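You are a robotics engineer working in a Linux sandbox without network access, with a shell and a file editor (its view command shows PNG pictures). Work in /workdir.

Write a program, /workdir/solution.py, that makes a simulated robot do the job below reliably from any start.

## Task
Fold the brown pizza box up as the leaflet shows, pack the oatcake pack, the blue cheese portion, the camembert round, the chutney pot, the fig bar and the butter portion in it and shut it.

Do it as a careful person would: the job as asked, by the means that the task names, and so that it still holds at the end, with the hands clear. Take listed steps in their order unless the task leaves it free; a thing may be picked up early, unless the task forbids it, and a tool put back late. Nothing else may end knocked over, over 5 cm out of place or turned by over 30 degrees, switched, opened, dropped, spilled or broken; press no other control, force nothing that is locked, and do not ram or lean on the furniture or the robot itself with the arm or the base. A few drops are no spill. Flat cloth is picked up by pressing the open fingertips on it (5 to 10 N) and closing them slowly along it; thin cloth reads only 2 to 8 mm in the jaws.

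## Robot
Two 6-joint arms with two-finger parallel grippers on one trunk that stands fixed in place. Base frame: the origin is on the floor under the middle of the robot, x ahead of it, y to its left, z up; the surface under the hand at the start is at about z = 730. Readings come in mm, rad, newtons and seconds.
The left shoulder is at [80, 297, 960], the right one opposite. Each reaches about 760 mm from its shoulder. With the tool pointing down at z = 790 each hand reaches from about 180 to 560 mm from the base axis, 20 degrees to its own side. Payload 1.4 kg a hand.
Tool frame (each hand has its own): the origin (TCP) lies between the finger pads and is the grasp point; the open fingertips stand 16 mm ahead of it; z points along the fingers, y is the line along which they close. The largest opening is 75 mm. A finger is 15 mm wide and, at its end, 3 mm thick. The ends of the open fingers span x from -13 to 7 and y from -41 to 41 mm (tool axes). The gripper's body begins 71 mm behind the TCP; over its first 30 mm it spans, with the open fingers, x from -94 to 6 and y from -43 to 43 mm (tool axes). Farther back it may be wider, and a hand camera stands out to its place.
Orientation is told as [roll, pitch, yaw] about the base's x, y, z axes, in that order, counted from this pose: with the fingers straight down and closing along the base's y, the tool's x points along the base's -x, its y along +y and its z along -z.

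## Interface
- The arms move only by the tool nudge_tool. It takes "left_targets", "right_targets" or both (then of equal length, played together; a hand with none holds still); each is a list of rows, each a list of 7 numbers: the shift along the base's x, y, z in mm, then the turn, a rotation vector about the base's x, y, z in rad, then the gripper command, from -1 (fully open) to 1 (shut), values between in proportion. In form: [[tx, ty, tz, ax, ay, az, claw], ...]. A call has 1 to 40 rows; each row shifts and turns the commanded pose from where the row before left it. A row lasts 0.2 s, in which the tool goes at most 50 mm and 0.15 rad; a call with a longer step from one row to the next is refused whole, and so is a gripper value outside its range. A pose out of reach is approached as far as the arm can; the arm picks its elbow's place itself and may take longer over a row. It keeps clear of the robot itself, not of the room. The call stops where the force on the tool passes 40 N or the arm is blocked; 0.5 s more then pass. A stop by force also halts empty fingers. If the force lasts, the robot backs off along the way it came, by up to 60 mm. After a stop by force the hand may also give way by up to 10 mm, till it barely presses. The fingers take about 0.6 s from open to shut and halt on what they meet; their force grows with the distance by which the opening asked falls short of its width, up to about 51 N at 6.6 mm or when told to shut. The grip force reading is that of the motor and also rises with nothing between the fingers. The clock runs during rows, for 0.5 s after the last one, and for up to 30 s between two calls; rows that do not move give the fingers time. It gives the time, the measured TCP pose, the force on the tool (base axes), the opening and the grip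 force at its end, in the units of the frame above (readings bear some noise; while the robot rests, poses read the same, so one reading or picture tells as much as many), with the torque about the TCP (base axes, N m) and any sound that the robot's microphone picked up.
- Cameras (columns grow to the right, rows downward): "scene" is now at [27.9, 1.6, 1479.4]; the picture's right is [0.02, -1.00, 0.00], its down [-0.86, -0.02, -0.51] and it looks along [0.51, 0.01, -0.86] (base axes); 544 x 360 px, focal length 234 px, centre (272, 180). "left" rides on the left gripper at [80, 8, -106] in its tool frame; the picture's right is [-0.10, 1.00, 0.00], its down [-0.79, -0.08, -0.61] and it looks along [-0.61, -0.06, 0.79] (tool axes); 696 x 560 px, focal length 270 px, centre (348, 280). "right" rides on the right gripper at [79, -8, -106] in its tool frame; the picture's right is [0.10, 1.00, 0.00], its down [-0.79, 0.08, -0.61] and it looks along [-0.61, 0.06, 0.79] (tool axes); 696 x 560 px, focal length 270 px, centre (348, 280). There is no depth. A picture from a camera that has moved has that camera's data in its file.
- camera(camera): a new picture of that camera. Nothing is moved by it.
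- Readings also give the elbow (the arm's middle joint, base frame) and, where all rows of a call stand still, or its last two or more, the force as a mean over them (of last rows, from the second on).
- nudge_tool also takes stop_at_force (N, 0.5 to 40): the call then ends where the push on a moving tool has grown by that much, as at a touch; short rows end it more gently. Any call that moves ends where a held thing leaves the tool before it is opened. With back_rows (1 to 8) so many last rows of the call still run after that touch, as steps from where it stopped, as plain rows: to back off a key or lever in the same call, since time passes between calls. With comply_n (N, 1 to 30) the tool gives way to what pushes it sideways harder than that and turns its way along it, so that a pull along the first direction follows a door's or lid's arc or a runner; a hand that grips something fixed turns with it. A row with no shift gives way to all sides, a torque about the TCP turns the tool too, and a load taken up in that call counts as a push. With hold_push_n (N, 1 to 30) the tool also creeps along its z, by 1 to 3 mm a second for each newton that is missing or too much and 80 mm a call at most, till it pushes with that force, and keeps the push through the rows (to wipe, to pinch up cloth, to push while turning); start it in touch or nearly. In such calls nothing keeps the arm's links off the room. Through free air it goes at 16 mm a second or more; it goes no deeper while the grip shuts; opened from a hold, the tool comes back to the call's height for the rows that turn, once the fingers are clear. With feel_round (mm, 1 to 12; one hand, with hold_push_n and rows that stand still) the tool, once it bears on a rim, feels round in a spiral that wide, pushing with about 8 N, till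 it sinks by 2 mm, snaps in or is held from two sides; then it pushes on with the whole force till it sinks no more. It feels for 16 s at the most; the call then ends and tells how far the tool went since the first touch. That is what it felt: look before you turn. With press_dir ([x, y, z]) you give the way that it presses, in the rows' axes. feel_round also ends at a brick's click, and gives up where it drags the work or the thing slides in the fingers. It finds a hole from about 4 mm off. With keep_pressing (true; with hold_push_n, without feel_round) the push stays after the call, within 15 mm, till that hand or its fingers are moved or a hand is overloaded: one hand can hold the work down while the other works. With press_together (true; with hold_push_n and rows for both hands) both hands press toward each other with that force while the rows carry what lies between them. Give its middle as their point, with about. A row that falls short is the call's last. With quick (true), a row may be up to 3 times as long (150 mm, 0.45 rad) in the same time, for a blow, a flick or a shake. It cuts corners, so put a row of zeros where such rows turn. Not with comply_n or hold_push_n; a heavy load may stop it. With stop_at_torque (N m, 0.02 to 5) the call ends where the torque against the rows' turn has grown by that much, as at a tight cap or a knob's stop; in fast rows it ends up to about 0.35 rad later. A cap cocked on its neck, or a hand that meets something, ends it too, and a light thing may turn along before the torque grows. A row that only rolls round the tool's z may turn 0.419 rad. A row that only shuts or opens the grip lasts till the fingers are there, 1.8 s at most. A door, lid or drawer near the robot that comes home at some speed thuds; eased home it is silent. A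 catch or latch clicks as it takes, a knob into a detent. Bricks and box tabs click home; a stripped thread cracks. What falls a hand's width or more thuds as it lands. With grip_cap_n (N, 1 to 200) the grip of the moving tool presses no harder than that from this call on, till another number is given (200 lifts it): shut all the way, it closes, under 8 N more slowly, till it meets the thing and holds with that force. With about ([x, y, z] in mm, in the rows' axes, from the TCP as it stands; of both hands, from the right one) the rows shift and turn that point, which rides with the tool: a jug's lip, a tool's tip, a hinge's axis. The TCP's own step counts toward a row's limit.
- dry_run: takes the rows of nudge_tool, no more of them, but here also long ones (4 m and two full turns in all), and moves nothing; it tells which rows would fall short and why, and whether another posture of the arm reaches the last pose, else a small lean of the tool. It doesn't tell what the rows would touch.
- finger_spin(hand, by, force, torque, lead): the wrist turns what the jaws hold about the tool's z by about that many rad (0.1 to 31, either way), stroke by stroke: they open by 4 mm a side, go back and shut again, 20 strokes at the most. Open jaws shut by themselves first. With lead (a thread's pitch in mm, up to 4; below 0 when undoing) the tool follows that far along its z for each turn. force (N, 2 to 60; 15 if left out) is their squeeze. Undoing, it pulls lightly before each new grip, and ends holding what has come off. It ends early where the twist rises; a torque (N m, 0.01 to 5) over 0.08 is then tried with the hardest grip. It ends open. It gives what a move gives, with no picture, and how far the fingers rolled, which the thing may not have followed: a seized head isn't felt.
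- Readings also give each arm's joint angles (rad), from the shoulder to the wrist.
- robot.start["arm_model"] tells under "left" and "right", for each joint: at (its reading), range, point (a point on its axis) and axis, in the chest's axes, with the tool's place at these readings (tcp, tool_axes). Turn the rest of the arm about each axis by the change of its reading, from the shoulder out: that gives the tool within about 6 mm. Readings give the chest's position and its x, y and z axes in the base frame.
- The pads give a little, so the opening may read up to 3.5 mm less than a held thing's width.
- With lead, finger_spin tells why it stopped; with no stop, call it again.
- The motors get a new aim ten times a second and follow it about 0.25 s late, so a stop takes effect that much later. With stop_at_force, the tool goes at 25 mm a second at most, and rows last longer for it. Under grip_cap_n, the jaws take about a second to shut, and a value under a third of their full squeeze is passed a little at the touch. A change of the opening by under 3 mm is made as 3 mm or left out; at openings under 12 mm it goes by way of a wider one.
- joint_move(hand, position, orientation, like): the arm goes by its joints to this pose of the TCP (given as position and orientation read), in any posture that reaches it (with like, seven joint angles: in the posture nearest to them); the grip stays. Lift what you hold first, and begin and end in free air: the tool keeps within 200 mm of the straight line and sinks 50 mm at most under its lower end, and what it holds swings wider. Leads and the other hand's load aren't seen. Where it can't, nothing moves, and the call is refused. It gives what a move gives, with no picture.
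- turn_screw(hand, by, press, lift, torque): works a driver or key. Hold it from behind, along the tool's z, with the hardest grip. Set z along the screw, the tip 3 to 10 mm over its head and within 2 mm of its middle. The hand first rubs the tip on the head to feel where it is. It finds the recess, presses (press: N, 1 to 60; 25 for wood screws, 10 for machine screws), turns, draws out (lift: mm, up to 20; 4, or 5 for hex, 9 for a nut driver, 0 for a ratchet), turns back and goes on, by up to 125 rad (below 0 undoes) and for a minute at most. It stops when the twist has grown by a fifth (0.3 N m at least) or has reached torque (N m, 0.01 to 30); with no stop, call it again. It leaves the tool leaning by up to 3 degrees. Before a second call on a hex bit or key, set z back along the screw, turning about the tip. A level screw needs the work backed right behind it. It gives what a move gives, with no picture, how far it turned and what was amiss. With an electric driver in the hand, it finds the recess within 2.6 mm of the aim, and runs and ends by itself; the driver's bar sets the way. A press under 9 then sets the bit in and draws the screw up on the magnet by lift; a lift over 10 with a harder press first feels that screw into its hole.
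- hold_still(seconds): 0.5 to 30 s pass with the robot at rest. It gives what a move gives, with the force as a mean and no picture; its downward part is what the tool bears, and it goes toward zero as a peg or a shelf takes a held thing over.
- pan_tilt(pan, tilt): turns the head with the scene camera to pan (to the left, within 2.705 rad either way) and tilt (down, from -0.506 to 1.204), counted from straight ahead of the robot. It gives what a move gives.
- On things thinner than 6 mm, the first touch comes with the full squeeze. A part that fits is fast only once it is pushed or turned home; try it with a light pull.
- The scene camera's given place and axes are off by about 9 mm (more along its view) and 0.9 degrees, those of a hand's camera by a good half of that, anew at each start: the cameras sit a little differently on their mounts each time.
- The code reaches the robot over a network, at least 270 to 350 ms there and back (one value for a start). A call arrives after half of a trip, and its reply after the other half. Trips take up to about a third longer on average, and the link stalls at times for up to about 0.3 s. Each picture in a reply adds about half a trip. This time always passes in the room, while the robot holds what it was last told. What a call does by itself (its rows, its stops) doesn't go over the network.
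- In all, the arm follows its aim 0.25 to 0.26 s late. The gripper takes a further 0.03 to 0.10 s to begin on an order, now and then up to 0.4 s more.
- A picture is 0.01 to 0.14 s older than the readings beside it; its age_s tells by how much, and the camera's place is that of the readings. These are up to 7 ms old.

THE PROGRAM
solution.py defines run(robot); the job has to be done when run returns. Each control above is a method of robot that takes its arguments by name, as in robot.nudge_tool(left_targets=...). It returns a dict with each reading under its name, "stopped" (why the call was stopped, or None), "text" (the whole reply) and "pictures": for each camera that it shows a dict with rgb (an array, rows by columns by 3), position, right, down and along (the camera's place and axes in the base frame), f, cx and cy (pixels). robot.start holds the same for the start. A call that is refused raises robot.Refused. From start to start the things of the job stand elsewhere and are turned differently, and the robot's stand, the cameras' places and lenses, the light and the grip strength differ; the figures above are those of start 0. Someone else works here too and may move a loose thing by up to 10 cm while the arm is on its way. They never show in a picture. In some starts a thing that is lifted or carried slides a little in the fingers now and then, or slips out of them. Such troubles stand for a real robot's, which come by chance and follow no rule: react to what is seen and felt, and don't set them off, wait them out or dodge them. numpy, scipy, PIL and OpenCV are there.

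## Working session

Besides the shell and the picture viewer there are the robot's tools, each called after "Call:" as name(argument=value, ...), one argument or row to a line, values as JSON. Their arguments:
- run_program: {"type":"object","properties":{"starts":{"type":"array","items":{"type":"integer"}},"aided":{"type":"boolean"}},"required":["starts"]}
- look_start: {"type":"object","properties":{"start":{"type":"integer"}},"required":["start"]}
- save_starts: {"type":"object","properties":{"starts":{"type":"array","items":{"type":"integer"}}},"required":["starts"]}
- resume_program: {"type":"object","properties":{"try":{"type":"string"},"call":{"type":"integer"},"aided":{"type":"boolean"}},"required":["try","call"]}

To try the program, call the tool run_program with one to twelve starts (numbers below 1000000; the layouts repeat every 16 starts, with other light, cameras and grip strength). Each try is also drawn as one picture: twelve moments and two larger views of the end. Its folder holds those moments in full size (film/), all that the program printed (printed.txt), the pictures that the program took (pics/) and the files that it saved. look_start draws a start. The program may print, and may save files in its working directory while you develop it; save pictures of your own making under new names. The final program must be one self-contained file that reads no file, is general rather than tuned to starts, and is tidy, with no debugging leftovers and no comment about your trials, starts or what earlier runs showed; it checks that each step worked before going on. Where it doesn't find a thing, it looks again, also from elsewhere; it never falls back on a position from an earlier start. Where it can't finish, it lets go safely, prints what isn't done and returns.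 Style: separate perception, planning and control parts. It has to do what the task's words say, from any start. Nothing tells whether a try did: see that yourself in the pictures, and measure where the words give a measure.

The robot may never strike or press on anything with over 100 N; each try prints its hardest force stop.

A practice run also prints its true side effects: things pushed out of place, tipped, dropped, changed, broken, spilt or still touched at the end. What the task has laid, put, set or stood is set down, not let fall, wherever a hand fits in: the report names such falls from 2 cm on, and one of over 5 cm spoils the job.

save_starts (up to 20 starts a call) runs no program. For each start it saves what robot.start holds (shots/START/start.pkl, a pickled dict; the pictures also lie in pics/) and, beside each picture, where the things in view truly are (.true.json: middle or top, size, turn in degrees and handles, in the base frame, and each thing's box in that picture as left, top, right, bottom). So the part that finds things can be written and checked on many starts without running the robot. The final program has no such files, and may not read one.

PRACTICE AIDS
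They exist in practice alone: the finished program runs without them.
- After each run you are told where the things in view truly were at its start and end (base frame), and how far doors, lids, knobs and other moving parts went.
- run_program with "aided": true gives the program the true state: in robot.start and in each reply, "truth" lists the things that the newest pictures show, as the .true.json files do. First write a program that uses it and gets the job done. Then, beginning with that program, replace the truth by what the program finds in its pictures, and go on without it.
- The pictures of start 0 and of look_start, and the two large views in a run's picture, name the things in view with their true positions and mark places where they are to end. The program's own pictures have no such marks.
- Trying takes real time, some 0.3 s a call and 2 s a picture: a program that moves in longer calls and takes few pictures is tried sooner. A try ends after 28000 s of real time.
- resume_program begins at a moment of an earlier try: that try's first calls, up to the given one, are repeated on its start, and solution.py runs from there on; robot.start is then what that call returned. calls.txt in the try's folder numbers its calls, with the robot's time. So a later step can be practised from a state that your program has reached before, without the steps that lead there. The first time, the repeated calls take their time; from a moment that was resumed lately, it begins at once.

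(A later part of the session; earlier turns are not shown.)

```bash
cd /workdir && cat src/a_geom.py
```

```text
"""Fold the pizza box, pack the six foods in it and shut it.

Parts: geometry (arms and box), perception (pictures to estimates), control (estimates to rows for
the arms) and planning (the leaflet's steps, each one checked before the next).
Units are mm, N and degrees, except for joint angles and rotation vectors (rad).
"""
import copy
from types import SimpleNamespace

import cv2
import numpy as np
from scipy.ndimage import gaussian_filter1d, uniform_filter1d
from scipy.optimize import linear_sum_assignment
from scipy.spatial.transform import Rotation

# ====================================================================================== geometry

TABLE = 730.0
EX, EY, UP = np.eye(3)
DOWN_POSE = np.diag([-1.0, 1.0, -1.0])
JOINTS = [0, 1, 3, 4, 5, 6]
rad, deg, norm = np.radians, np.degrees, np.linalg.norm


def sin(angle):
    return np.sin(rad(angle))


def cos(angle):
    return np.cos(rad(angle))


def unit(v):
    return np.asarray(v, float) / max(norm(v), 1e-9)


def cross(a, b):
    return np.stack([a[..., 1] * b[..., 2] - a[..., 2] * b[..., 1],
                     a[..., 2] * b[..., 0] - a[..., 0] * b[..., 2],
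                     a[..., 0] * b[..., 1] - a[..., 1] * b[..., 0]], -1)


def spin(vector):
    """Rotation matrix of a rotation vector."""
    return cv2.Rodrigues(np.asarray(vector, float))[0]


def turn(axis, angle):
    return spin(unit(axis) * rad(angle))


def turn_between(start, end):
    return cv2.Rodrigues(end @ start.T)[0][:, 0]


def tool_axes(along, closing):
    """Tool orientation with the fingers pointing `along` and closing along `closing`."""
    z = unit(along)
    y = unit(closing - z * (closing @ z))
    return np.c_[cross(y, z), y, z]


def upright(yaw):
    """Fingers straight down; the hand's camera looks toward the heading `yaw`."""
    return turn(UP, yaw) @ DOWN_POSE


def tip_offset(finger, width):
    """A fingertip in the tool frame: finger is -1 or 1, or 0 for the middle between both."""
    return np.array([0, finger * width / 2, 16.0])


class Arm:
    """Kinematics of one arm, from the model that the robot gives."""

    def __init__(self, start, name):
        model, chest = start['arm_model'][name], np.array(start['chest position'])
        self.home = np.array(model['at'])[JOINTS]
        self.low, self.high = np.array(model['range'])[JOINTS].T
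        self.points = np.array(model['point'])[JOINTS] + chest
        self.axes = np.array([unit(a) for a in np.array(model['axis'])[JOINTS]])
        self.tcp = np.array(model['tcp']) + chest
        self.tool = Rotation.from_matrix(np.array(model['tool_axes']).T).as_matrix()
        self.middle = np.array([400, 280 * np.sign(self.points[0, 1]), 860.0])

    def moved(self, tilt, shift):
        """The same arm, tilted about the middle of its work space and shifted."""
        arm, R = copy.copy(self), spin(tilt)
        arm.points, arm.tcp = ((p - self.middle) @ R.T + self.middle + shift for p in (self.points, self.tcp))
        arm.axes, arm.tool = self.axes @ R.T, R @ self.tool
        return arm

    def chain(self, q):
        """TCP position and orientation, and a point and the axis of each joint."""
        R, shift, points, axes = np.eye(3), np.zeros(3), np.empty((6, 3)), np.empty((6, 3))
        for i, (point, axis) in enumerate(zip(self.points, self.axes)):
            points[i], axes[i] = R @ point + shift, R @ axis
            R = R @ spin(axis * (q[i] - self.home[i]))
            shift = points[i] - R @ point
        return R @ self.tcp + shift, R @ self.tool, points, axes

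    def pose(self, q):
        return self.chain(q)[:2]

    def follow(self, p, R, q, margin=0.0):
        """Joint angles near q for the pose, and how far they fall short of it."""
        scale = np.array([1, 1, 1, 150, 150, 150.0])
        before = np.inf
        for _ in range(30):
            at, facing, points, axes = self.chain(q)
            error = np.r_[p - at, turn_between(facing, R)] * scale
            if norm(error) < 0.02 or abs(norm(error) / before - 1) < 0.005:
                break
            before = norm(error)
            J = np.vstack([cross(axes, at - points).T, axes.T]) * scale[:, None]
            step = np.linalg.solve(J.T @ J + 25 * np.eye(6), J.T @ error)
            q = np.clip(q + step * min(1, 0.4 / abs(step).max()), self.low + margin, self.high - margin)
        return q, norm(error)

    def solve(self, p, R, margin=0.0):
        """Joint angles for the pose, or None."""
        bearing = np.arctan2(*(p + R @ [-44, 0, -130] - self.points[0])[1::-1])
        heading = np.arctan2(-R[1, 0] - R[0, 1], R[1, 1] - R[0, 0])
        roll = (bearing - heading + np.pi) % (2 * np.pi) - np.pi
        side = np.sign(self.axes[0, 2])
        q, short = self.follow(p, R, np.array([side * bearing, 0.8, 1.4, 0.8, 1.57, side * np.clip(roll, -2, 2)]), margin)
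        return q if short < 0.1 else None

    def gravity(self, q):
        """Joint torques from the arm's own weight, N m."""
        p, R, points, axes = self.chain(q)
        centres = np.array([(points[1] + points[2]) / 2, (points[2] + points[3]) / 2,
                            (points[3] + points[4]) / 2, points[5], p + R @ [-30, 0, -80]])
        weights = 9.81e-3 * np.array([1.4, 1.0, 0.45, 0.4, 0.75]) * (np.arange(2, 7) > np.arange(6)[:, None])
        levers = cross(centres - points[:, None], -UP) * axes[:, None]
        return (levers.sum(2) * weights).sum(1)

    def spheres(self, q, width):
        """The arm and gripper as spheres: rows of x, y, z, radius."""
        p, R, points, axes = self.chain(q)
        along = np.linspace(0, 1, 7)[:, None]
        wrist = points[5] + axes[5] * ((points[4] - points[5]) @ axes[5])
        motor = unit(points[4] - wrist)
        links = np.r_[points[1] + (points[2] - points[1]) * along, points[2] + (points[3] - points[2]) * along,
                      [wrist, wrist + 45 * motor, (wrist + points[3]) / 2 + 40 * motor]]
        hand = [(-44, 0, -125, 34), (-44, 0, -90, 34), (92, 0, -118, 24), (45, 0, -130, 14), (0, 0, -135, 14)]
        for s in (-1, 1):
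            hand += [(-70, 35 * s, -87, 25), (-15, 35 * s, -87, 25)]
            hand += [(x, s * (width / 2 + y), z, r) for x, y, z, r in
                     ((0, 0, 8, 9), (-8, 2, -12, 16), (-20, 5, -40, 26), (-60, 12, -60, 20), (-15, 12, -60, 20))]
        hand = np.array(hand)
        return np.r_[np.c_[links, [45] * 14 + [38] * 3], np.c_[p + hand[:, :3] @ R.T, hand[:, 3]]]


# The blank, flat, in the box frame: origin under the middle of the base, Y toward the front wall,
# X away from the robot. A panel's outline begins and ends on its crease.
CARD = 3.0


def mirrored(half):
    return half + [(-x, y) for x, y in half[::-1]]


def blank_panels():
    panels = {
        'base': (None, mirrored([(94, -99.2), (94, 99)])),
        'front': ('base', mirrored([(95.3, 99), (95.3, 148)])),
        'rim': ('front', mirrored([(91.5, 148), (91.5, 154.8)])),
        'inner': ('rim', mirrored([(91.3, 154.8), (88.5, 201.5), (69, 201.5), (69, 204.3), (35, 204.3), (35, 201.5)])),
        'back': ('base', mirrored([(94.5, -99.2), (94.5, -148.2)])),
        'lid': ('back', mirrored([(89.6, -148.2), (89.6, -336.5)])),
        'flap': ('lid', mirrored([(85, -336.5), (72.5, -378)]))}
    halves = {
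        'side': ('base', [(94, -95.9), (143.2, -95.9), (143.2, 95.4), (94, 95.4)]),
        'front ear': ('side', [(97.5, 95.4), (97.5, 155.3), (131.5, 155.3), (141.5, 134.5), (141.5, 95.4)]),
        'back ear': ('side', [(97.5, -95.9), (97.5, -153.5), (131, -153.5), (141.5, -133), (141.5, -95.9)]),
        'wing': ('lid', [(89.6, -154.5), (99, -157), (110.5, -167), (122, -182), (131, -199), (131, -315), (89.6, -330)])}
    for where, sign in (('near ', -1), ('far ', 1)):
        for name, (parent, outline) in halves.items():
            panels[where + name] = (where + parent if parent == 'side' else parent, [(sign * x, y) for x, y in outline])
    return panels


class Panel:
    def __init__(self, name, parent, outline):
        self.name, self.parent = name, parent
        self.outline = np.c_[outline, np.full(len(outline), CARD / 2)]
        self.hinge = (self.outline[0] + self.outline[-1]) / 2
        self.out = cross(unit(self.outline[0] - self.outline[-1]), UP)
        self.out *= np.sign(self.out @ (self.outline.mean(0) - self.hinge))
        self.axis = cross(self.out, UP)
        self.length = ((self.outline - self.hinge) @ self.out).max()


PANELS = {name: Panel(name, *data) for name, data in blank_panels().items()}
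NAMES = list(PANELS)


def rides_on(name, other):
    return name is not None and (name == other or rides_on(PANELS[name].parent, other))


def riders(panels):
    return [name for name in NAMES if any(rides_on(name, other) for other in panels)]


RIDES = np.array([[rides_on(a, b) for b in NAMES] for a in NAMES])


def panel_poses(place, angles):
    """Rotation and shift of each panel, for the box's place (x, y, yaw) and its crease angles."""
    turns, shifts = [turn(UP, place[2])], [np.array([place[0], place[1], TABLE])]
    for panel, angle in zip(list(PANELS.values())[1:], angles[1:]):
        parent = NAMES.index(panel.parent)
        turns.append(turns[parent] @ turn(panel.axis, angle))
        shifts.append(shifts[parent] + (turns[parent] - turns[-1]) @ panel.hinge)
    return np.array(turns), np.array(shifts)
```

```bash
cd /workdir && cat src/b_see.py src/c_food.py
```

```text
# ==================================================================================== perception

def edge_samples(spacing=12.0):
    """Points along all cut edges and creases of the blank."""
    rows = []
    for index, panel in enumerate(PANELS.values()):
        corners = panel.outline
        winding = np.sign(cross(corners, np.roll(corners, -1, 0))[:, 2].sum())
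        for k, (a, b) in enumerate(zip(corners, np.roll(corners, -1, 0))):
            count, along = int(round(norm(b - a) / spacing)), unit(b - a)
            for t in (np.arange(count) + 0.5) / max(count, 1):
                point, crease = a + (b - a) * t, k == len(corners) - 1
                joined = any(child.parent == panel.name and abs((point - child.hinge) @ child.out) < 0.7
                             and abs(along @ child.out) < 0.1 for child in PANELS.values())
                if panel.parent and not joined:
                    rows.append([index, crease, *point, *along, *(winding * cross(along, UP))])
    rows = np.array(rows)
    return rows[:, 0].astype(int), rows[:, 1] > 0, rows[:, 2:5], rows[:, 5:8], rows[:, 8:11]


EDGE_PANEL, EDGE_IS_CREASE, EDGE_POINT, EDGE_ALONG, EDGE_OUT = edge_samples()
HULLS = [cv2.convexHull(p.outline[:, :2].astype('f4'))[:, 0] for p in PANELS.values()]


class Camera:
    def __init__(self, picture, position, axes):
        self.f, self.centre = picture['f'], np.array([picture['cx'], picture['cy']]) - 0.5
        self.position, self.axes = position, axes

    def project(self, points):
        local = (points - self.position) @ self.axes
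        depth = np.maximum(local[..., 2:], 1e-3)
        return self.centre + self.f * local[..., :2] / depth, depth[..., 0]

    def on_plane(self, pixels, height):
        rays = np.concatenate([(pixels - self.centre) / self.f, np.ones_like(pixels[..., :1])], -1) @ self.axes.T
        return self.position + rays * (height - self.position[2]) / np.minimum(rays[..., 2:], -1e-3)


class Shot:
    """A hand camera's picture, with the arm's state and a mask of what the robot doesn't cover."""

    def __init__(self, picture, name, arm, read, joints, width, other_spheres):
        self.picture, self.name, self.joints = picture, name, joints
        self.rgb = np.asarray(picture['rgb'])
        smooth = cv2.GaussianBlur(self.rgb.astype('f4'), (0, 0), 0.8)
        self.grey = cv2.GaussianBlur(np.log(self.rgb.astype('f4').mean(2) + 6), (0, 0), 0.7)
        self.hsv = cv2.cvtColor(smooth / 255, cv2.COLOR_RGB2HSV)
        self.colours = np.log(smooth + 12)
        self.colours -= 0.6 * self.colours.mean(2, keepdims=True)
        p, R = arm.pose(read)
        axes = Rotation.from_matrix(np.array([picture[k] for k in ('right', 'down', 'along')]).T).as_matrix()
        self.mount, self.mount_axes = R.T @ (picture['position'] - p), R.T @ axes
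        self.width, self.other_spheres = width, other_spheres
        self.clear = None

    def mask_robot(self, camera, tool):
        covered = np.zeros(self.grey.shape, 'u1')
        parts = [[(x, y, z) for x in (-94, 10) for y in (-56, 56) for z in (-66, -135)]]
        for s in (-1, 1):
            parts.append([(x, s * (self.width / 2 + y), z) for z, low, thick in ((16, -6, 3), (-15, -30, 10), (-65, -94, 32))
                          for x in (low, 7) for y in (0, thick)])
        for part in parts:
            pixels, _ = camera.project(tool[0] + np.array(part) @ tool[1].T)
            cv2.fillConvexPoly(covered, cv2.convexHull(np.clip(pixels, -5e3, 5e3).astype('i4')), 1)
        for (u, v), depth, radius in zip(*camera.project(self.other_spheres[:, :3]), self.other_spheres[:, 3]):
            if depth > 40 and max(abs(u), abs(v)) < 5e3:
                cv2.circle(covered, (int(u), int(v)), int(1.2 * radius * camera.f / depth), 1, -1)
        self.clear = cv2.erode(1 - covered, np.ones((15, 15)), borderValue=0).astype('f4')


def lookup(image, pixels):
    flat = np.clip(pixels, -9, 5e3).astype('f4').reshape(len(pixels), -1, 2)
    values = cv2.remap(image, flat, None, cv2.INTER_LINEAR, borderMode=cv2.BORDER_REPLICATE)
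    return values.reshape(pixels.shape[:-1] + image.shape[2:])


def hidden_by_box(points, eye, turns, shifts, own=-1, ignore=()):
    """Which points have a panel between them and the eye."""
    hidden = np.zeros(len(points), bool)
    for k, hull in enumerate(HULLS):
        if NAMES[k] not in ignore:
            local, start = (points - shifts[k]) @ turns[k], (eye - shifts[k]) @ turns[k]
            height = (local[:, 2] - CARD / 2) * np.sign(start[2] - CARD / 2)
            share = (CARD / 2 - start[2]) / np.where(height < 0, local[:, 2] - start[2], 1)
            crossing = start[:2] + (local[:, :2] - start[:2]) * share[:, None]
            sides, offsets = np.roll(hull, -1, 0) - hull, crossing[:, None] - hull
            inside = (sides[:, 0] * offsets[..., 1] - sides[:, 1] * offsets[..., 0]) / norm(sides, axis=1) > 0.3
            hidden |= (height < -1) & inside.all(1) & (own != k)
    return hidden


class Edges:
    """The box's edges as a camera would see them, and the traces of edges in the picture across each."""

    def __init__(self, camera, place, angles, ignore=(), only=None):
        self.camera = camera
        self.turns, self.shifts = turns, shifts = panel_poses(place, angles)
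        R, angle = turns[EDGE_PANEL], np.asarray(angles)[EDGE_PANEL]
        middle, along, out = (np.einsum('nij,nj->ni', R, v) for v in (EDGE_POINT, EDGE_ALONG, EDGE_OUT))
        middle += shifts[EDGE_PANEL]
        sight = camera.position - middle
        face = np.sign((sight * R[:, :, 2]).sum(1))
        inset = EDGE_IS_CREASE * (face > 0) * CARD / 2 * np.tan(rad(np.clip(angle, 0, 120) / 2))
        points = middle + R[:, :, 2] * (face * CARD / 2)[:, None] - out * inset[:, None]
        wanted = np.array([n not in ignore and (only is None or rides_on(n, only)) for n in NAMES])[EDGE_PANEL]
        lifted = points + R[:, :, 2] * face[:, None] * 0.5 - out * EDGE_IS_CREASE[:, None]
        keep = wanted & (camera.project(points)[1] > 25)
        keep[keep] = ~hidden_by_box(lifted[keep], camera.position, turns, shifts, EDGE_PANEL[keep], ignore)
        self.panel, self.points, self.along = EDGE_PANEL[keep], points[keep], along[keep]
        self.soft = (EDGE_IS_CREASE & (angle < 14))[keep]
        self.pixels, self.depth = camera.project(self.points)
        self.stroke = camera.project(self.points + self.along)[0] - self.pixels
        across = camera.project(self.points + out[keep])[0] - self.pixels
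        self.normal = self.stroke[:, ::-1] * [1, -1] / (norm(self.stroke, axis=1)[:, None] + 1e-9)
        scale = (across * self.normal).sum(1)
        self.normal *= np.where(scale < 0, -1, 1)[:, None]
        self.step = np.where(self.soft, np.clip(0.55 * abs(scale), 0.45, 1.5), 0.6)
        cut_face_seen = (sight * out).sum(1) > 0.25 * norm(sight, axis=1)
        self.darkens = (cut_face_seen & ~EDGE_IS_CREASE)[keep]

    def trace(self, shot, reach):
        """Peaks of edge strength (0 to 1) within `reach` steps to either side of each sample."""
        offsets = np.arange(-reach - 16, reach + 17)
        line = self.pixels[:, None] + self.normal[:, None] * (self.step[:, None] * offsets)[..., None]
        length = norm(self.stroke, axis=1, keepdims=True) + 1e-9
        taps = (self.stroke * np.clip(6 * length, 3, 14) / length)[:, None] * np.linspace(-1, 1, 9)[:, None]
        profile = lookup(shot.grey, line[:, :, None] + taps[:, None]).mean(2)
        clear = lookup(shot.clear, line) > 0.5
        slope = gaussian_filter1d(profile, 1.7, order=1) * 6
        sharp = abs(slope) - 0.7 * abs(gaussian_filter1d(profile, 8, order=1)) * 6
        sharp *= np.where(self.darkens[:, None] & (slope > 0), 0.25, 1)
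        valley = gaussian_filter1d(profile, 8) - gaussian_filter1d(profile, 3.2)
        valley -= 2.5 * abs(gaussian_filter1d(profile, 6, order=1))
        strength = np.where(self.soft[:, None], valley / 0.012, sharp / 0.05)
        peak = (strength > np.roll(strength, 1, 1)) & (strength >= np.roll(strength, -1, 1)) & (strength > 0) & clear
        self.peaks = (peak * strength ** 2 / (1 + strength ** 2))[:, 16:-16]
        self.clear = clear[:, 16:-16]
        return self

    def support(self, blur):
        """For each sample and offset: how much edge lies near, and where its middle is."""
        offsets = np.arange(self.peaks.shape[1]) - self.peaks.shape[1] // 2
        weight, moment = (gaussian_filter1d(v, blur, mode='constant') * blur * 2.5 for v in (self.peaks, self.peaks * offsets))
        return weight, moment / (weight + 1e-9)

    def gradient(self):
        """How many steps each sample moves across itself for a twist (turn, shift) of its panel."""
        camera = self.camera
        slant = ((self.pixels - camera.centre) * self.normal).sum(1, keepdims=True)
        push = np.c_[camera.f * self.normal, -slant] @ camera.axes.T / (self.depth * self.step)[:, None]
        return np.c_[cross(self.points, push), push]


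def evidence(weight, clear):
    """Log odds that a sample lies on an edge of the box."""
    return np.log(0.35 + 2.6 * np.minimum(weight, 1)) * clear


def twists(points, axes):
    return np.c_[axes, cross(points, axes)]


class Belief:
    """Gaussian estimate of the arms' errors, the box's place and its creases.

    For each arm: joint offsets (6) and gains (6), tilt and shift of its foot (6), turn and shift of its
    camera (6). JITTER is the error of a single picture's camera pose."""

    ARM = {'right': slice(0, 24), 'left': slice(24, 48)}
    PLACE, ANGLES, JITTER = slice(48, 51), slice(51, 51 + len(NAMES)), slice(-6, None)

    def __init__(self, arms):
        self.arms = arms
        self.jitter = np.array([rad(0.15)] * 3 + [0.5] * 3)
        self.cov = np.diag(np.r_[np.ones(51), np.full(len(NAMES), 1e-3), self.jitter] ** 2)
        self.mean = np.zeros(len(self.cov))
        for name, where in self.ARM.items():
            arm = arms[name]
            p, _, points, axes = arm.chain(arm.solve(arm.middle, DOWN_POSE))
            root = np.diag(np.r_[rad([0.9] * 3 + [2.6] * 3), [0.009] * 6, rad([0.3, 0.5, 0.3]), [3.5] * 3, [rad(0.4)] * 3, [4.5] * 3])
            root[15:18, :6] = -cross(axes, p - points).T @ root[:6, :6]
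            self.cov[where, where] = root @ root.T
            self.mean[where][13] = rad(-0.8)
        self.random = np.random.default_rng(0)

    place = property(lambda self: self.mean[self.PLACE])
    angles = property(lambda self: self.mean[self.ANGLES])

    def true_arm(self, name, mean=None):
        """The arm as it truly stands, with the offsets and gains of its joints."""
        errors = (self.mean if mean is None else mean)[self.ARM[name]]
        return self.arms[name].moved(errors[12:15], errors[15:18]), errors[:6].copy(), errors[6:12].copy()

    def angle(self, name):
        return self.angles[NAMES.index(name)]

    def reset(self, where, values, spread):
        self.mean[where] = values
        self.cov[where, :] = self.cov[:, where] = 0
        index = np.arange(len(self.mean))[where]
        self.cov[index, index] = np.square(spread)

    def set_angle(self, name, value, spread):
        self.reset(self.ANGLES.start + NAMES.index(name), value, spread)

    def loosen(self, shift, yaw):
        """The box may have moved by about this much."""
        self.cov[self.PLACE, self.PLACE] += np.diag([shift, shift, yaw]) ** 2

    def camera(self, shot, mean=None):
        """The camera's estimated pose, the tool's, and the twists of the camera by the state's parts."""
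        mean = self.mean if mean is None else mean
        mount = mean[self.ARM[shot.name]][18:] + mean[self.JITTER]
        arm, offsets, gains = self.true_arm(shot.name, mean)
        swing = shot.joints - arm.home
        p, R, points, axes = arm.chain(shot.joints + offsets + gains * swing)
        camera = Camera(shot.picture, p + R @ (shot.mount + mount[3:]), R @ spin(mount[:3]) @ shot.mount_axes)
        joints, still = twists(points, axes), np.zeros((3, 3))
        moves = np.r_[joints, joints * swing[:, None], twists(arm.middle, np.eye(3)), np.c_[still, np.eye(3)],
                      twists(camera.position, R.T), np.c_[still, R.T]]
        return camera, (p, R), moves

    def jacobian(self, shot, edges, mean):
        gradient, moves = edges.gradient(), self.camera(shot, mean)[2]
        J = np.zeros((len(gradient), len(mean)))
        J[:, self.ARM[shot.name]] = -gradient @ moves.T
        J[:, self.JITTER] = -gradient @ moves[18:].T
        J[:, self.PLACE] = np.c_[gradient[:, 3:5], gradient @ rad(twists(edges.shifts[:1], UP[None])[0])]
        hinges, axes = (np.einsum('nij,nj->ni', edges.turns, [getattr(p, k) for p in PANELS.values()]) for k in ('hinge', 'axis'))
        creases = gradient @ rad(twists(hinges + edges.shifts, axes)).T * RIDES[edges.panel]
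        J[:, self.ANGLES.start + 1:self.ANGLES.stop] = creases[:, 1:]
        return J

    def match(self, shot, mean, spread, tries, ignore=()):
        """Slide the edge model onto the picture from many starting points around `mean`.

        `spread` scales their scatter. Gives the best one's score, state and covariance, and the share of
        the edges in view that were found."""
        edges = Edges(self.camera(shot, mean)[0], mean[self.PLACE], mean[self.ANGLES], ignore)
        if len(edges.points) < 10:
            return -np.inf, mean, self.cov, 0.0
        root = np.linalg.cholesky(self.cov + 1e-12 * np.eye(len(mean)))
        J = self.jacobian(shot, edges, mean) @ root
        inside = (abs(edges.pixels - edges.camera.centre) < edges.camera.centre + 20).all(1)
        basis = np.linalg.svd(J * inside[:, None], full_matrices=False)[2][:12]
        A, prior = J @ basis.T, np.linalg.solve(root, self.mean - mean)
        width = np.median(norm(A[inside], axis=1)) * spread if inside.any() else 0
        reach = int(np.clip(4 * width, 14, 130))
        edges.trace(shot, reach)
        states = self.random.normal(size=(tries, len(basis))) * spread * (np.arange(tries) > 0)[:, None]
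        rows, outer = np.arange(len(A)), (A[:, :, None] * A[:, None]).reshape(len(A), -1)
        for blur in np.repeat([b for b in (12, 7, 4) if b < 0.6 * width] + [2.5, 1.7], 3):
            weight, middle = edges.support(blur)
            index = np.clip(np.rint(states @ A.T).astype(int) + reach, 0, 2 * reach)
            trust = weight[rows, index] / (weight[rows, index] + 0.25) / (blur + 1) ** 2 * inside
            information = (trust @ outer).reshape(tries, len(basis), -1) + np.eye(len(basis))
            states = np.linalg.solve(information, ((trust * middle[rows, index]) @ A + basis @ prior)[..., None])[..., 0]
        index = np.clip(np.rint(states @ A.T).astype(int) + reach, 0, 2 * reach)
        scores = evidence(weight[rows, index], edges.clear[rows, index]).sum(1) - ((states - basis @ prior) ** 2).sum(1)
        best = scores.argmax()
        state = prior + basis.T @ (states[best] - basis @ prior)
        cov = root @ (np.eye(len(mean)) + basis.T @ (np.linalg.inv(information[best]) - np.eye(len(basis))) @ basis) @ root.T
        seen = edges.clear[rows, index[best]]
        found = (weight[rows, index[best]][seen] > 0.3).sum() / max(seen.sum(), 25)
        return scores[best], mean + root @ state, cov, found

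    def settle(self, shot, mean, spread=1.2, tries=150, ignore=()):
        for k in range(3):
            score, mean, cov, found = self.match(shot, mean, spread * (1, 0.25, 0)[k], (tries, 20, 1)[k], ignore)
        return score, mean, cov, found

    def accept(self, score, mean, cov, found):
        if found < 0.55 or score < 8:
            return False
        self.mean, self.cov = mean, cov
        self.reset(self.JITTER, 0, self.jitter)
        for arm in self.ARM.values():
            self.cov[arm, arm] += np.diag([rad(0.02)] * 6 + [0] * 9 + [0.1] * 3 + [0] * 6) ** 2
        return True

    def rough_places(self, shot, xs, ys, yaws, ignore, count=4):
        """The likeliest places of the box on a grid, by the picture's edges of each direction."""
        maps = []
        for heading in np.arange(12) * 15:
            u, v = np.meshgrid(np.arange(-9, 10), np.arange(-9, 10))
            along, across = u * cos(heading) + v * sin(heading), v * cos(heading) - u * sin(heading)
            bell = np.exp(-along ** 2 / 40 - across ** 2 / 4.5)
            kernels = (bell * across, bell * (across ** 2 - (bell * across ** 2).sum() / bell.sum()))
            step, valley = (cv2.filter2D(shot.grey, -1, (2 * k / abs(k).sum()).astype('f4')) for k in kernels)
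            for strength in (abs(step) / 0.05, np.maximum(valley - 0.5 * abs(step), 0) / 0.02):
                near = cv2.dilate(strength ** 2 / (1 + strength ** 2) * shot.clear, np.ones((9, 9)))
                maps.append((near - cv2.GaussianBlur(near, (0, 0), 16)) * shot.clear)
        maps, camera, results = np.array(maps), self.camera(shot)[0], []
        shifts = np.array([(x, y, 0) for x in xs for y in ys])
        for yaw in yaws:
            edges = Edges(camera, (xs.mean(), ys.mean(), yaw), self.angles, ignore)
            points = edges.points[::2] + (shifts - shifts.mean(0))[:, None]
            pixels = camera.project(points)[0]
            stroke = camera.project(points + edges.along[::2])[0] - pixels
            layer = np.rint(deg(np.arctan2(stroke[..., 1], stroke[..., 0])) / 15).astype(int) % 12 * 2 + edges.soft[::2]
            u, v = np.clip(pixels, 0, np.array(shot.grey.shape[::-1]) - 1).astype(int).T
            results.append(np.c_[shifts[:, :2], np.full(len(shifts), yaw), maps[layer.T, v, u].sum(0)])
        results, places = np.concatenate(results), []
        for _ in range(count):
            places.append(results[results[:, 3].argmax(), :3])
            results = results[(abs(results[:, :3] - places[-1]) > (20, 20, 7)).any(1)]
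        return places

    def find(self, shot, xs, ys, yaws, doubtful=()):
        """Search a wide area for the box; tells whether it was found."""
        shot.mask_robot(*self.camera(shot)[:2])
        results, mean, cov, ignore = [], self.mean, self.cov, riders(doubtful)
        for place in self.rough_places(shot, xs, ys, yaws, ignore):
            self.mean, self.cov = mean.copy(), cov.copy()
            self.reset(self.PLACE, place, (25, 25, 5))
            results.append(self.settle(shot, self.mean, 0.6, 400, ignore))
        self.mean, self.cov = mean, cov
        return self.accept(*max(results, key=lambda r: r[0]))

    def scan(self, shot, mean, name, angles):
        """The angle at which a panel's edges fit the picture best, and their evidence."""
        camera, scores = self.camera(shot, mean)[0], []
        for angle in angles:
            trial = mean[self.ANGLES].copy()
            trial[NAMES.index(name)] = angle
            edges = Edges(camera, mean[self.PLACE], trial, only=name)
            scores.append(evidence(edges.trace(shot, 8).support(3.0)[0][:, 8], edges.clear[:, 8]).sum() if len(edges.points) else 0)
        return angles[np.argmax(scores)], max(scores)

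    def track(self, shot, unknown=None, doubtful=()):
        """Update from a picture; tells whether the box was recognised.

        `unknown` maps panels to the range in which their angle is sought; `doubtful` ones are left out."""
        shot.mask_robot(*self.camera(shot)[:2])
        ignore, cov = riders([*(unknown or {}), *doubtful]), self.cov.copy()
        fit = self.settle(shot, self.mean, ignore=ignore)
        if fit[3] < 0.72:
            self.loosen(20, 5)
            wider = self.settle(shot, self.mean, 1.0, 600, ignore)
            if wider[0] > fit[0] + 8:
                fit = wider
            else:
                self.cov = cov
        if unknown and fit[3] > 0.45:
            mean = fit[1]
            for name, (low, high) in unknown.items():
                angle, _ = self.scan(shot, mean, name, np.arange(low, high + 1, 2.5))
                self.set_angle(name, angle, 4)
                mean[self.ANGLES.start + NAMES.index(name)] = angle
            fit = self.settle(shot, mean, 0.1, 20, riders(doubtful))
        return self.accept(*fit)


def table_edge(views):
    """The x of the table's front edge, from (shot, camera) pairs: the longest straight break along y."""
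    xs, ys = np.arange(190, 420, 2.0), np.arange(-620, 200, 5.0)
    grid = np.stack([*np.meshgrid(xs, ys, indexing='ij'), np.full((len(xs), len(ys)), TABLE)], -1)
    votes, counts = 0, 0
    for shot, camera in views:
        pixels, depth = camera.project(grid)
        colours = gaussian_filter1d(lookup(shot.colours, pixels), 2, axis=1)
        seen = (lookup(shot.clear, pixels) > 0.5) & (depth > 50)
        wood = np.median(colours[-25:][seen[-25:]], 0) if seen[-25:].any() else 0
        strange = np.minimum(norm(colours - wood, axis=2), 1.0)
        rise = np.roll(strange, 2, 0) - np.roll(strange, -2, 0)
        plain = 1 - uniform_filter1d(strange, 15, axis=0, origin=-7)
        seen &= np.roll(seen, 2, 0) & np.roll(seen, -2, 0)
        votes += (np.clip(rise / 0.15, 0, 1) * plain * seen).sum(1)
        counts += seen.sum(1)
    share = (votes / (counts + 30))[2:-2]
    return xs[2:-2][share.argmax()] if share.max() > 0.2 else xs[0]


class Food:
    """A food as a prism of one colour. Its place is x, y and the heading of its long side."""

    def __init__(self, name, length, width, height, hue, hue_spread, saturation):
        self.name, self.length, self.width, self.height = name, length, width, height
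        self.hue, self.hue_spread, self.saturation = hue, hue_spread, saturation
        self.round = length == width
        self.place, self.floor = None, TABLE + 4
        if self.round:
            angles = np.arange(24) * 15
            self.normals = np.c_[cos(angles), sin(angles)]
            self.outline = self.normals * width / 2
        else:
            sides = [(1, 0), (0, 1), (-1, 0), (0, -1)]
            self.normals = np.repeat(sides, 6, 0)
            along = np.tile(np.linspace(-0.85, 0.85, 6), 4)[:, None]
            self.outline = (self.normals + along * self.normals[:, ::-1]) * [length / 2, width / 2]

    @staticmethod
    def spread(places, vectors):
        c, s = cos(places[:, 2:]), sin(places[:, 2:])
        return np.stack([c * vectors[:, 0] - s * vectors[:, 1], s * vectors[:, 0] + c * vectors[:, 1]], -1)

    def colour_map(self, shot):
        hue, saturation, value = cv2.split(shot.hsv)
        low, high = self.saturation
        fits = np.exp(-(((hue - self.hue + 180) % 360 - 180) / self.hue_spread) ** 4)
        fits *= np.clip((saturation - low) / 0.08 + 1, 0, 1) * np.clip((high - saturation) / 0.08 + 1, 0, 1)
        return (fits * np.clip(value / (0.15 if low else 0.25) - 0.8, 0, 1)).astype('f4')

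    def fit(self, shot, camera, places, colour, gap):
        """How well the silhouette (judged `gap` mm to either side) and the colour fit at each place."""
        normals, outline = self.spread(places, self.normals), places[:, None, :2] + self.spread(places, self.outline)
        facing = ((camera.position[:2] - outline) * normals).sum(2) > 0

        def pixels(outward, height):
            return camera.project(np.concatenate([outline + outward * normals, np.full_like(outline[..., :1], height)], 2))[0]

        total, count, top = 0, 0, self.floor + self.height
        for height, weight in ((top, 1 - 0.4 * facing), (self.floor, 0.6 * facing)):
            inner, outer, beyond = (pixels(k * gap, height) for k in (-1, 1, 3))
            a, b, c = (lookup(shot.colours, p) for p in (inner, outer, beyond))
            contrast = np.maximum(norm(a - b, axis=2) - 0.4 * norm(b - c, axis=2), 0)
            weight = weight * (lookup(shot.clear, inner) > 0.5)
            total, count = total + (contrast / (contrast + 0.08) * weight).sum(1), count + weight.sum(1)
        inside = pixels(-5, top)
        seen = lookup(shot.clear, inside) > 0.5
        coloured = (lookup(colour, inside) * seen).sum(1) / np.maximum(seen.sum(1), 1)
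        return total / np.maximum(count, 22) * np.minimum(1.4 * coloured, 0.7 + 0.3 * coloured)

    def seek(self, shot, camera, spots):
        """Look for the food around the given spots; gives its best place and the quality of the fit."""
        colour = self.colour_map(shot)
        pixels = camera.project(np.c_[spots, np.full(len(spots), self.floor + self.height)])[0]
        spots = spots[lookup(cv2.blur(colour * shot.clear, (9, 9)), pixels) > 0.3]
        if not len(spots):
            return None, 0.0
        places = np.array([(*spot, yaw) for spot in spots for yaw in ([0] if self.round else range(0, 180, 20))])
        scores = np.concatenate([self.fit(shot, camera, part, colour, 4) for part in np.array_split(places, len(places) // 20000 + 1)])
        steps, results = np.array(list(np.ndindex(5, 5, 5))) - 2.0, []
        for _ in range(5):
            place = places[scores.argmax()]
            scores = np.where((abs(places - place) < (15, 15, 30)).all(1), 0, scores)
            for size, gap in ((2, 3), (1, 2), (0.5, 1.5)):
                trials = place + steps * size * [1, 1, 0 if self.round else 2.5]
                fits = self.fit(shot, camera, trials, colour, gap)
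                place = np.average(trials, 0, np.exp(60 * (fits - fits.max())))
            results.append((place, fits.max()))
        return max(results, key=lambda r: r[1])


def foods():
    return [Food('oatcake pack', 54, 44, 18, 24, 10, (0.25, 1)), Food('blue cheese portion', 52, 40, 17, 218, 30, (0.12, 1)),
            Food('camembert round', 44, 44, 18, 40, 60, (0, 0.28)), Food('chutney pot', 42, 42, 18, 312, 35, (0.15, 1)),
            Food('fig bar', 55, 30, 17, 105, 30, (0.2, 1)), Food('butter portion', 42, 34, 16, 47, 9, (0.45, 1))]


def spots_around(centre, reach, step=5.0):
    offsets = np.arange(-reach, reach + 1, step)
    return np.array([(centre[0] + x, centre[1] + y) for x in offsets for y in offsets])
```

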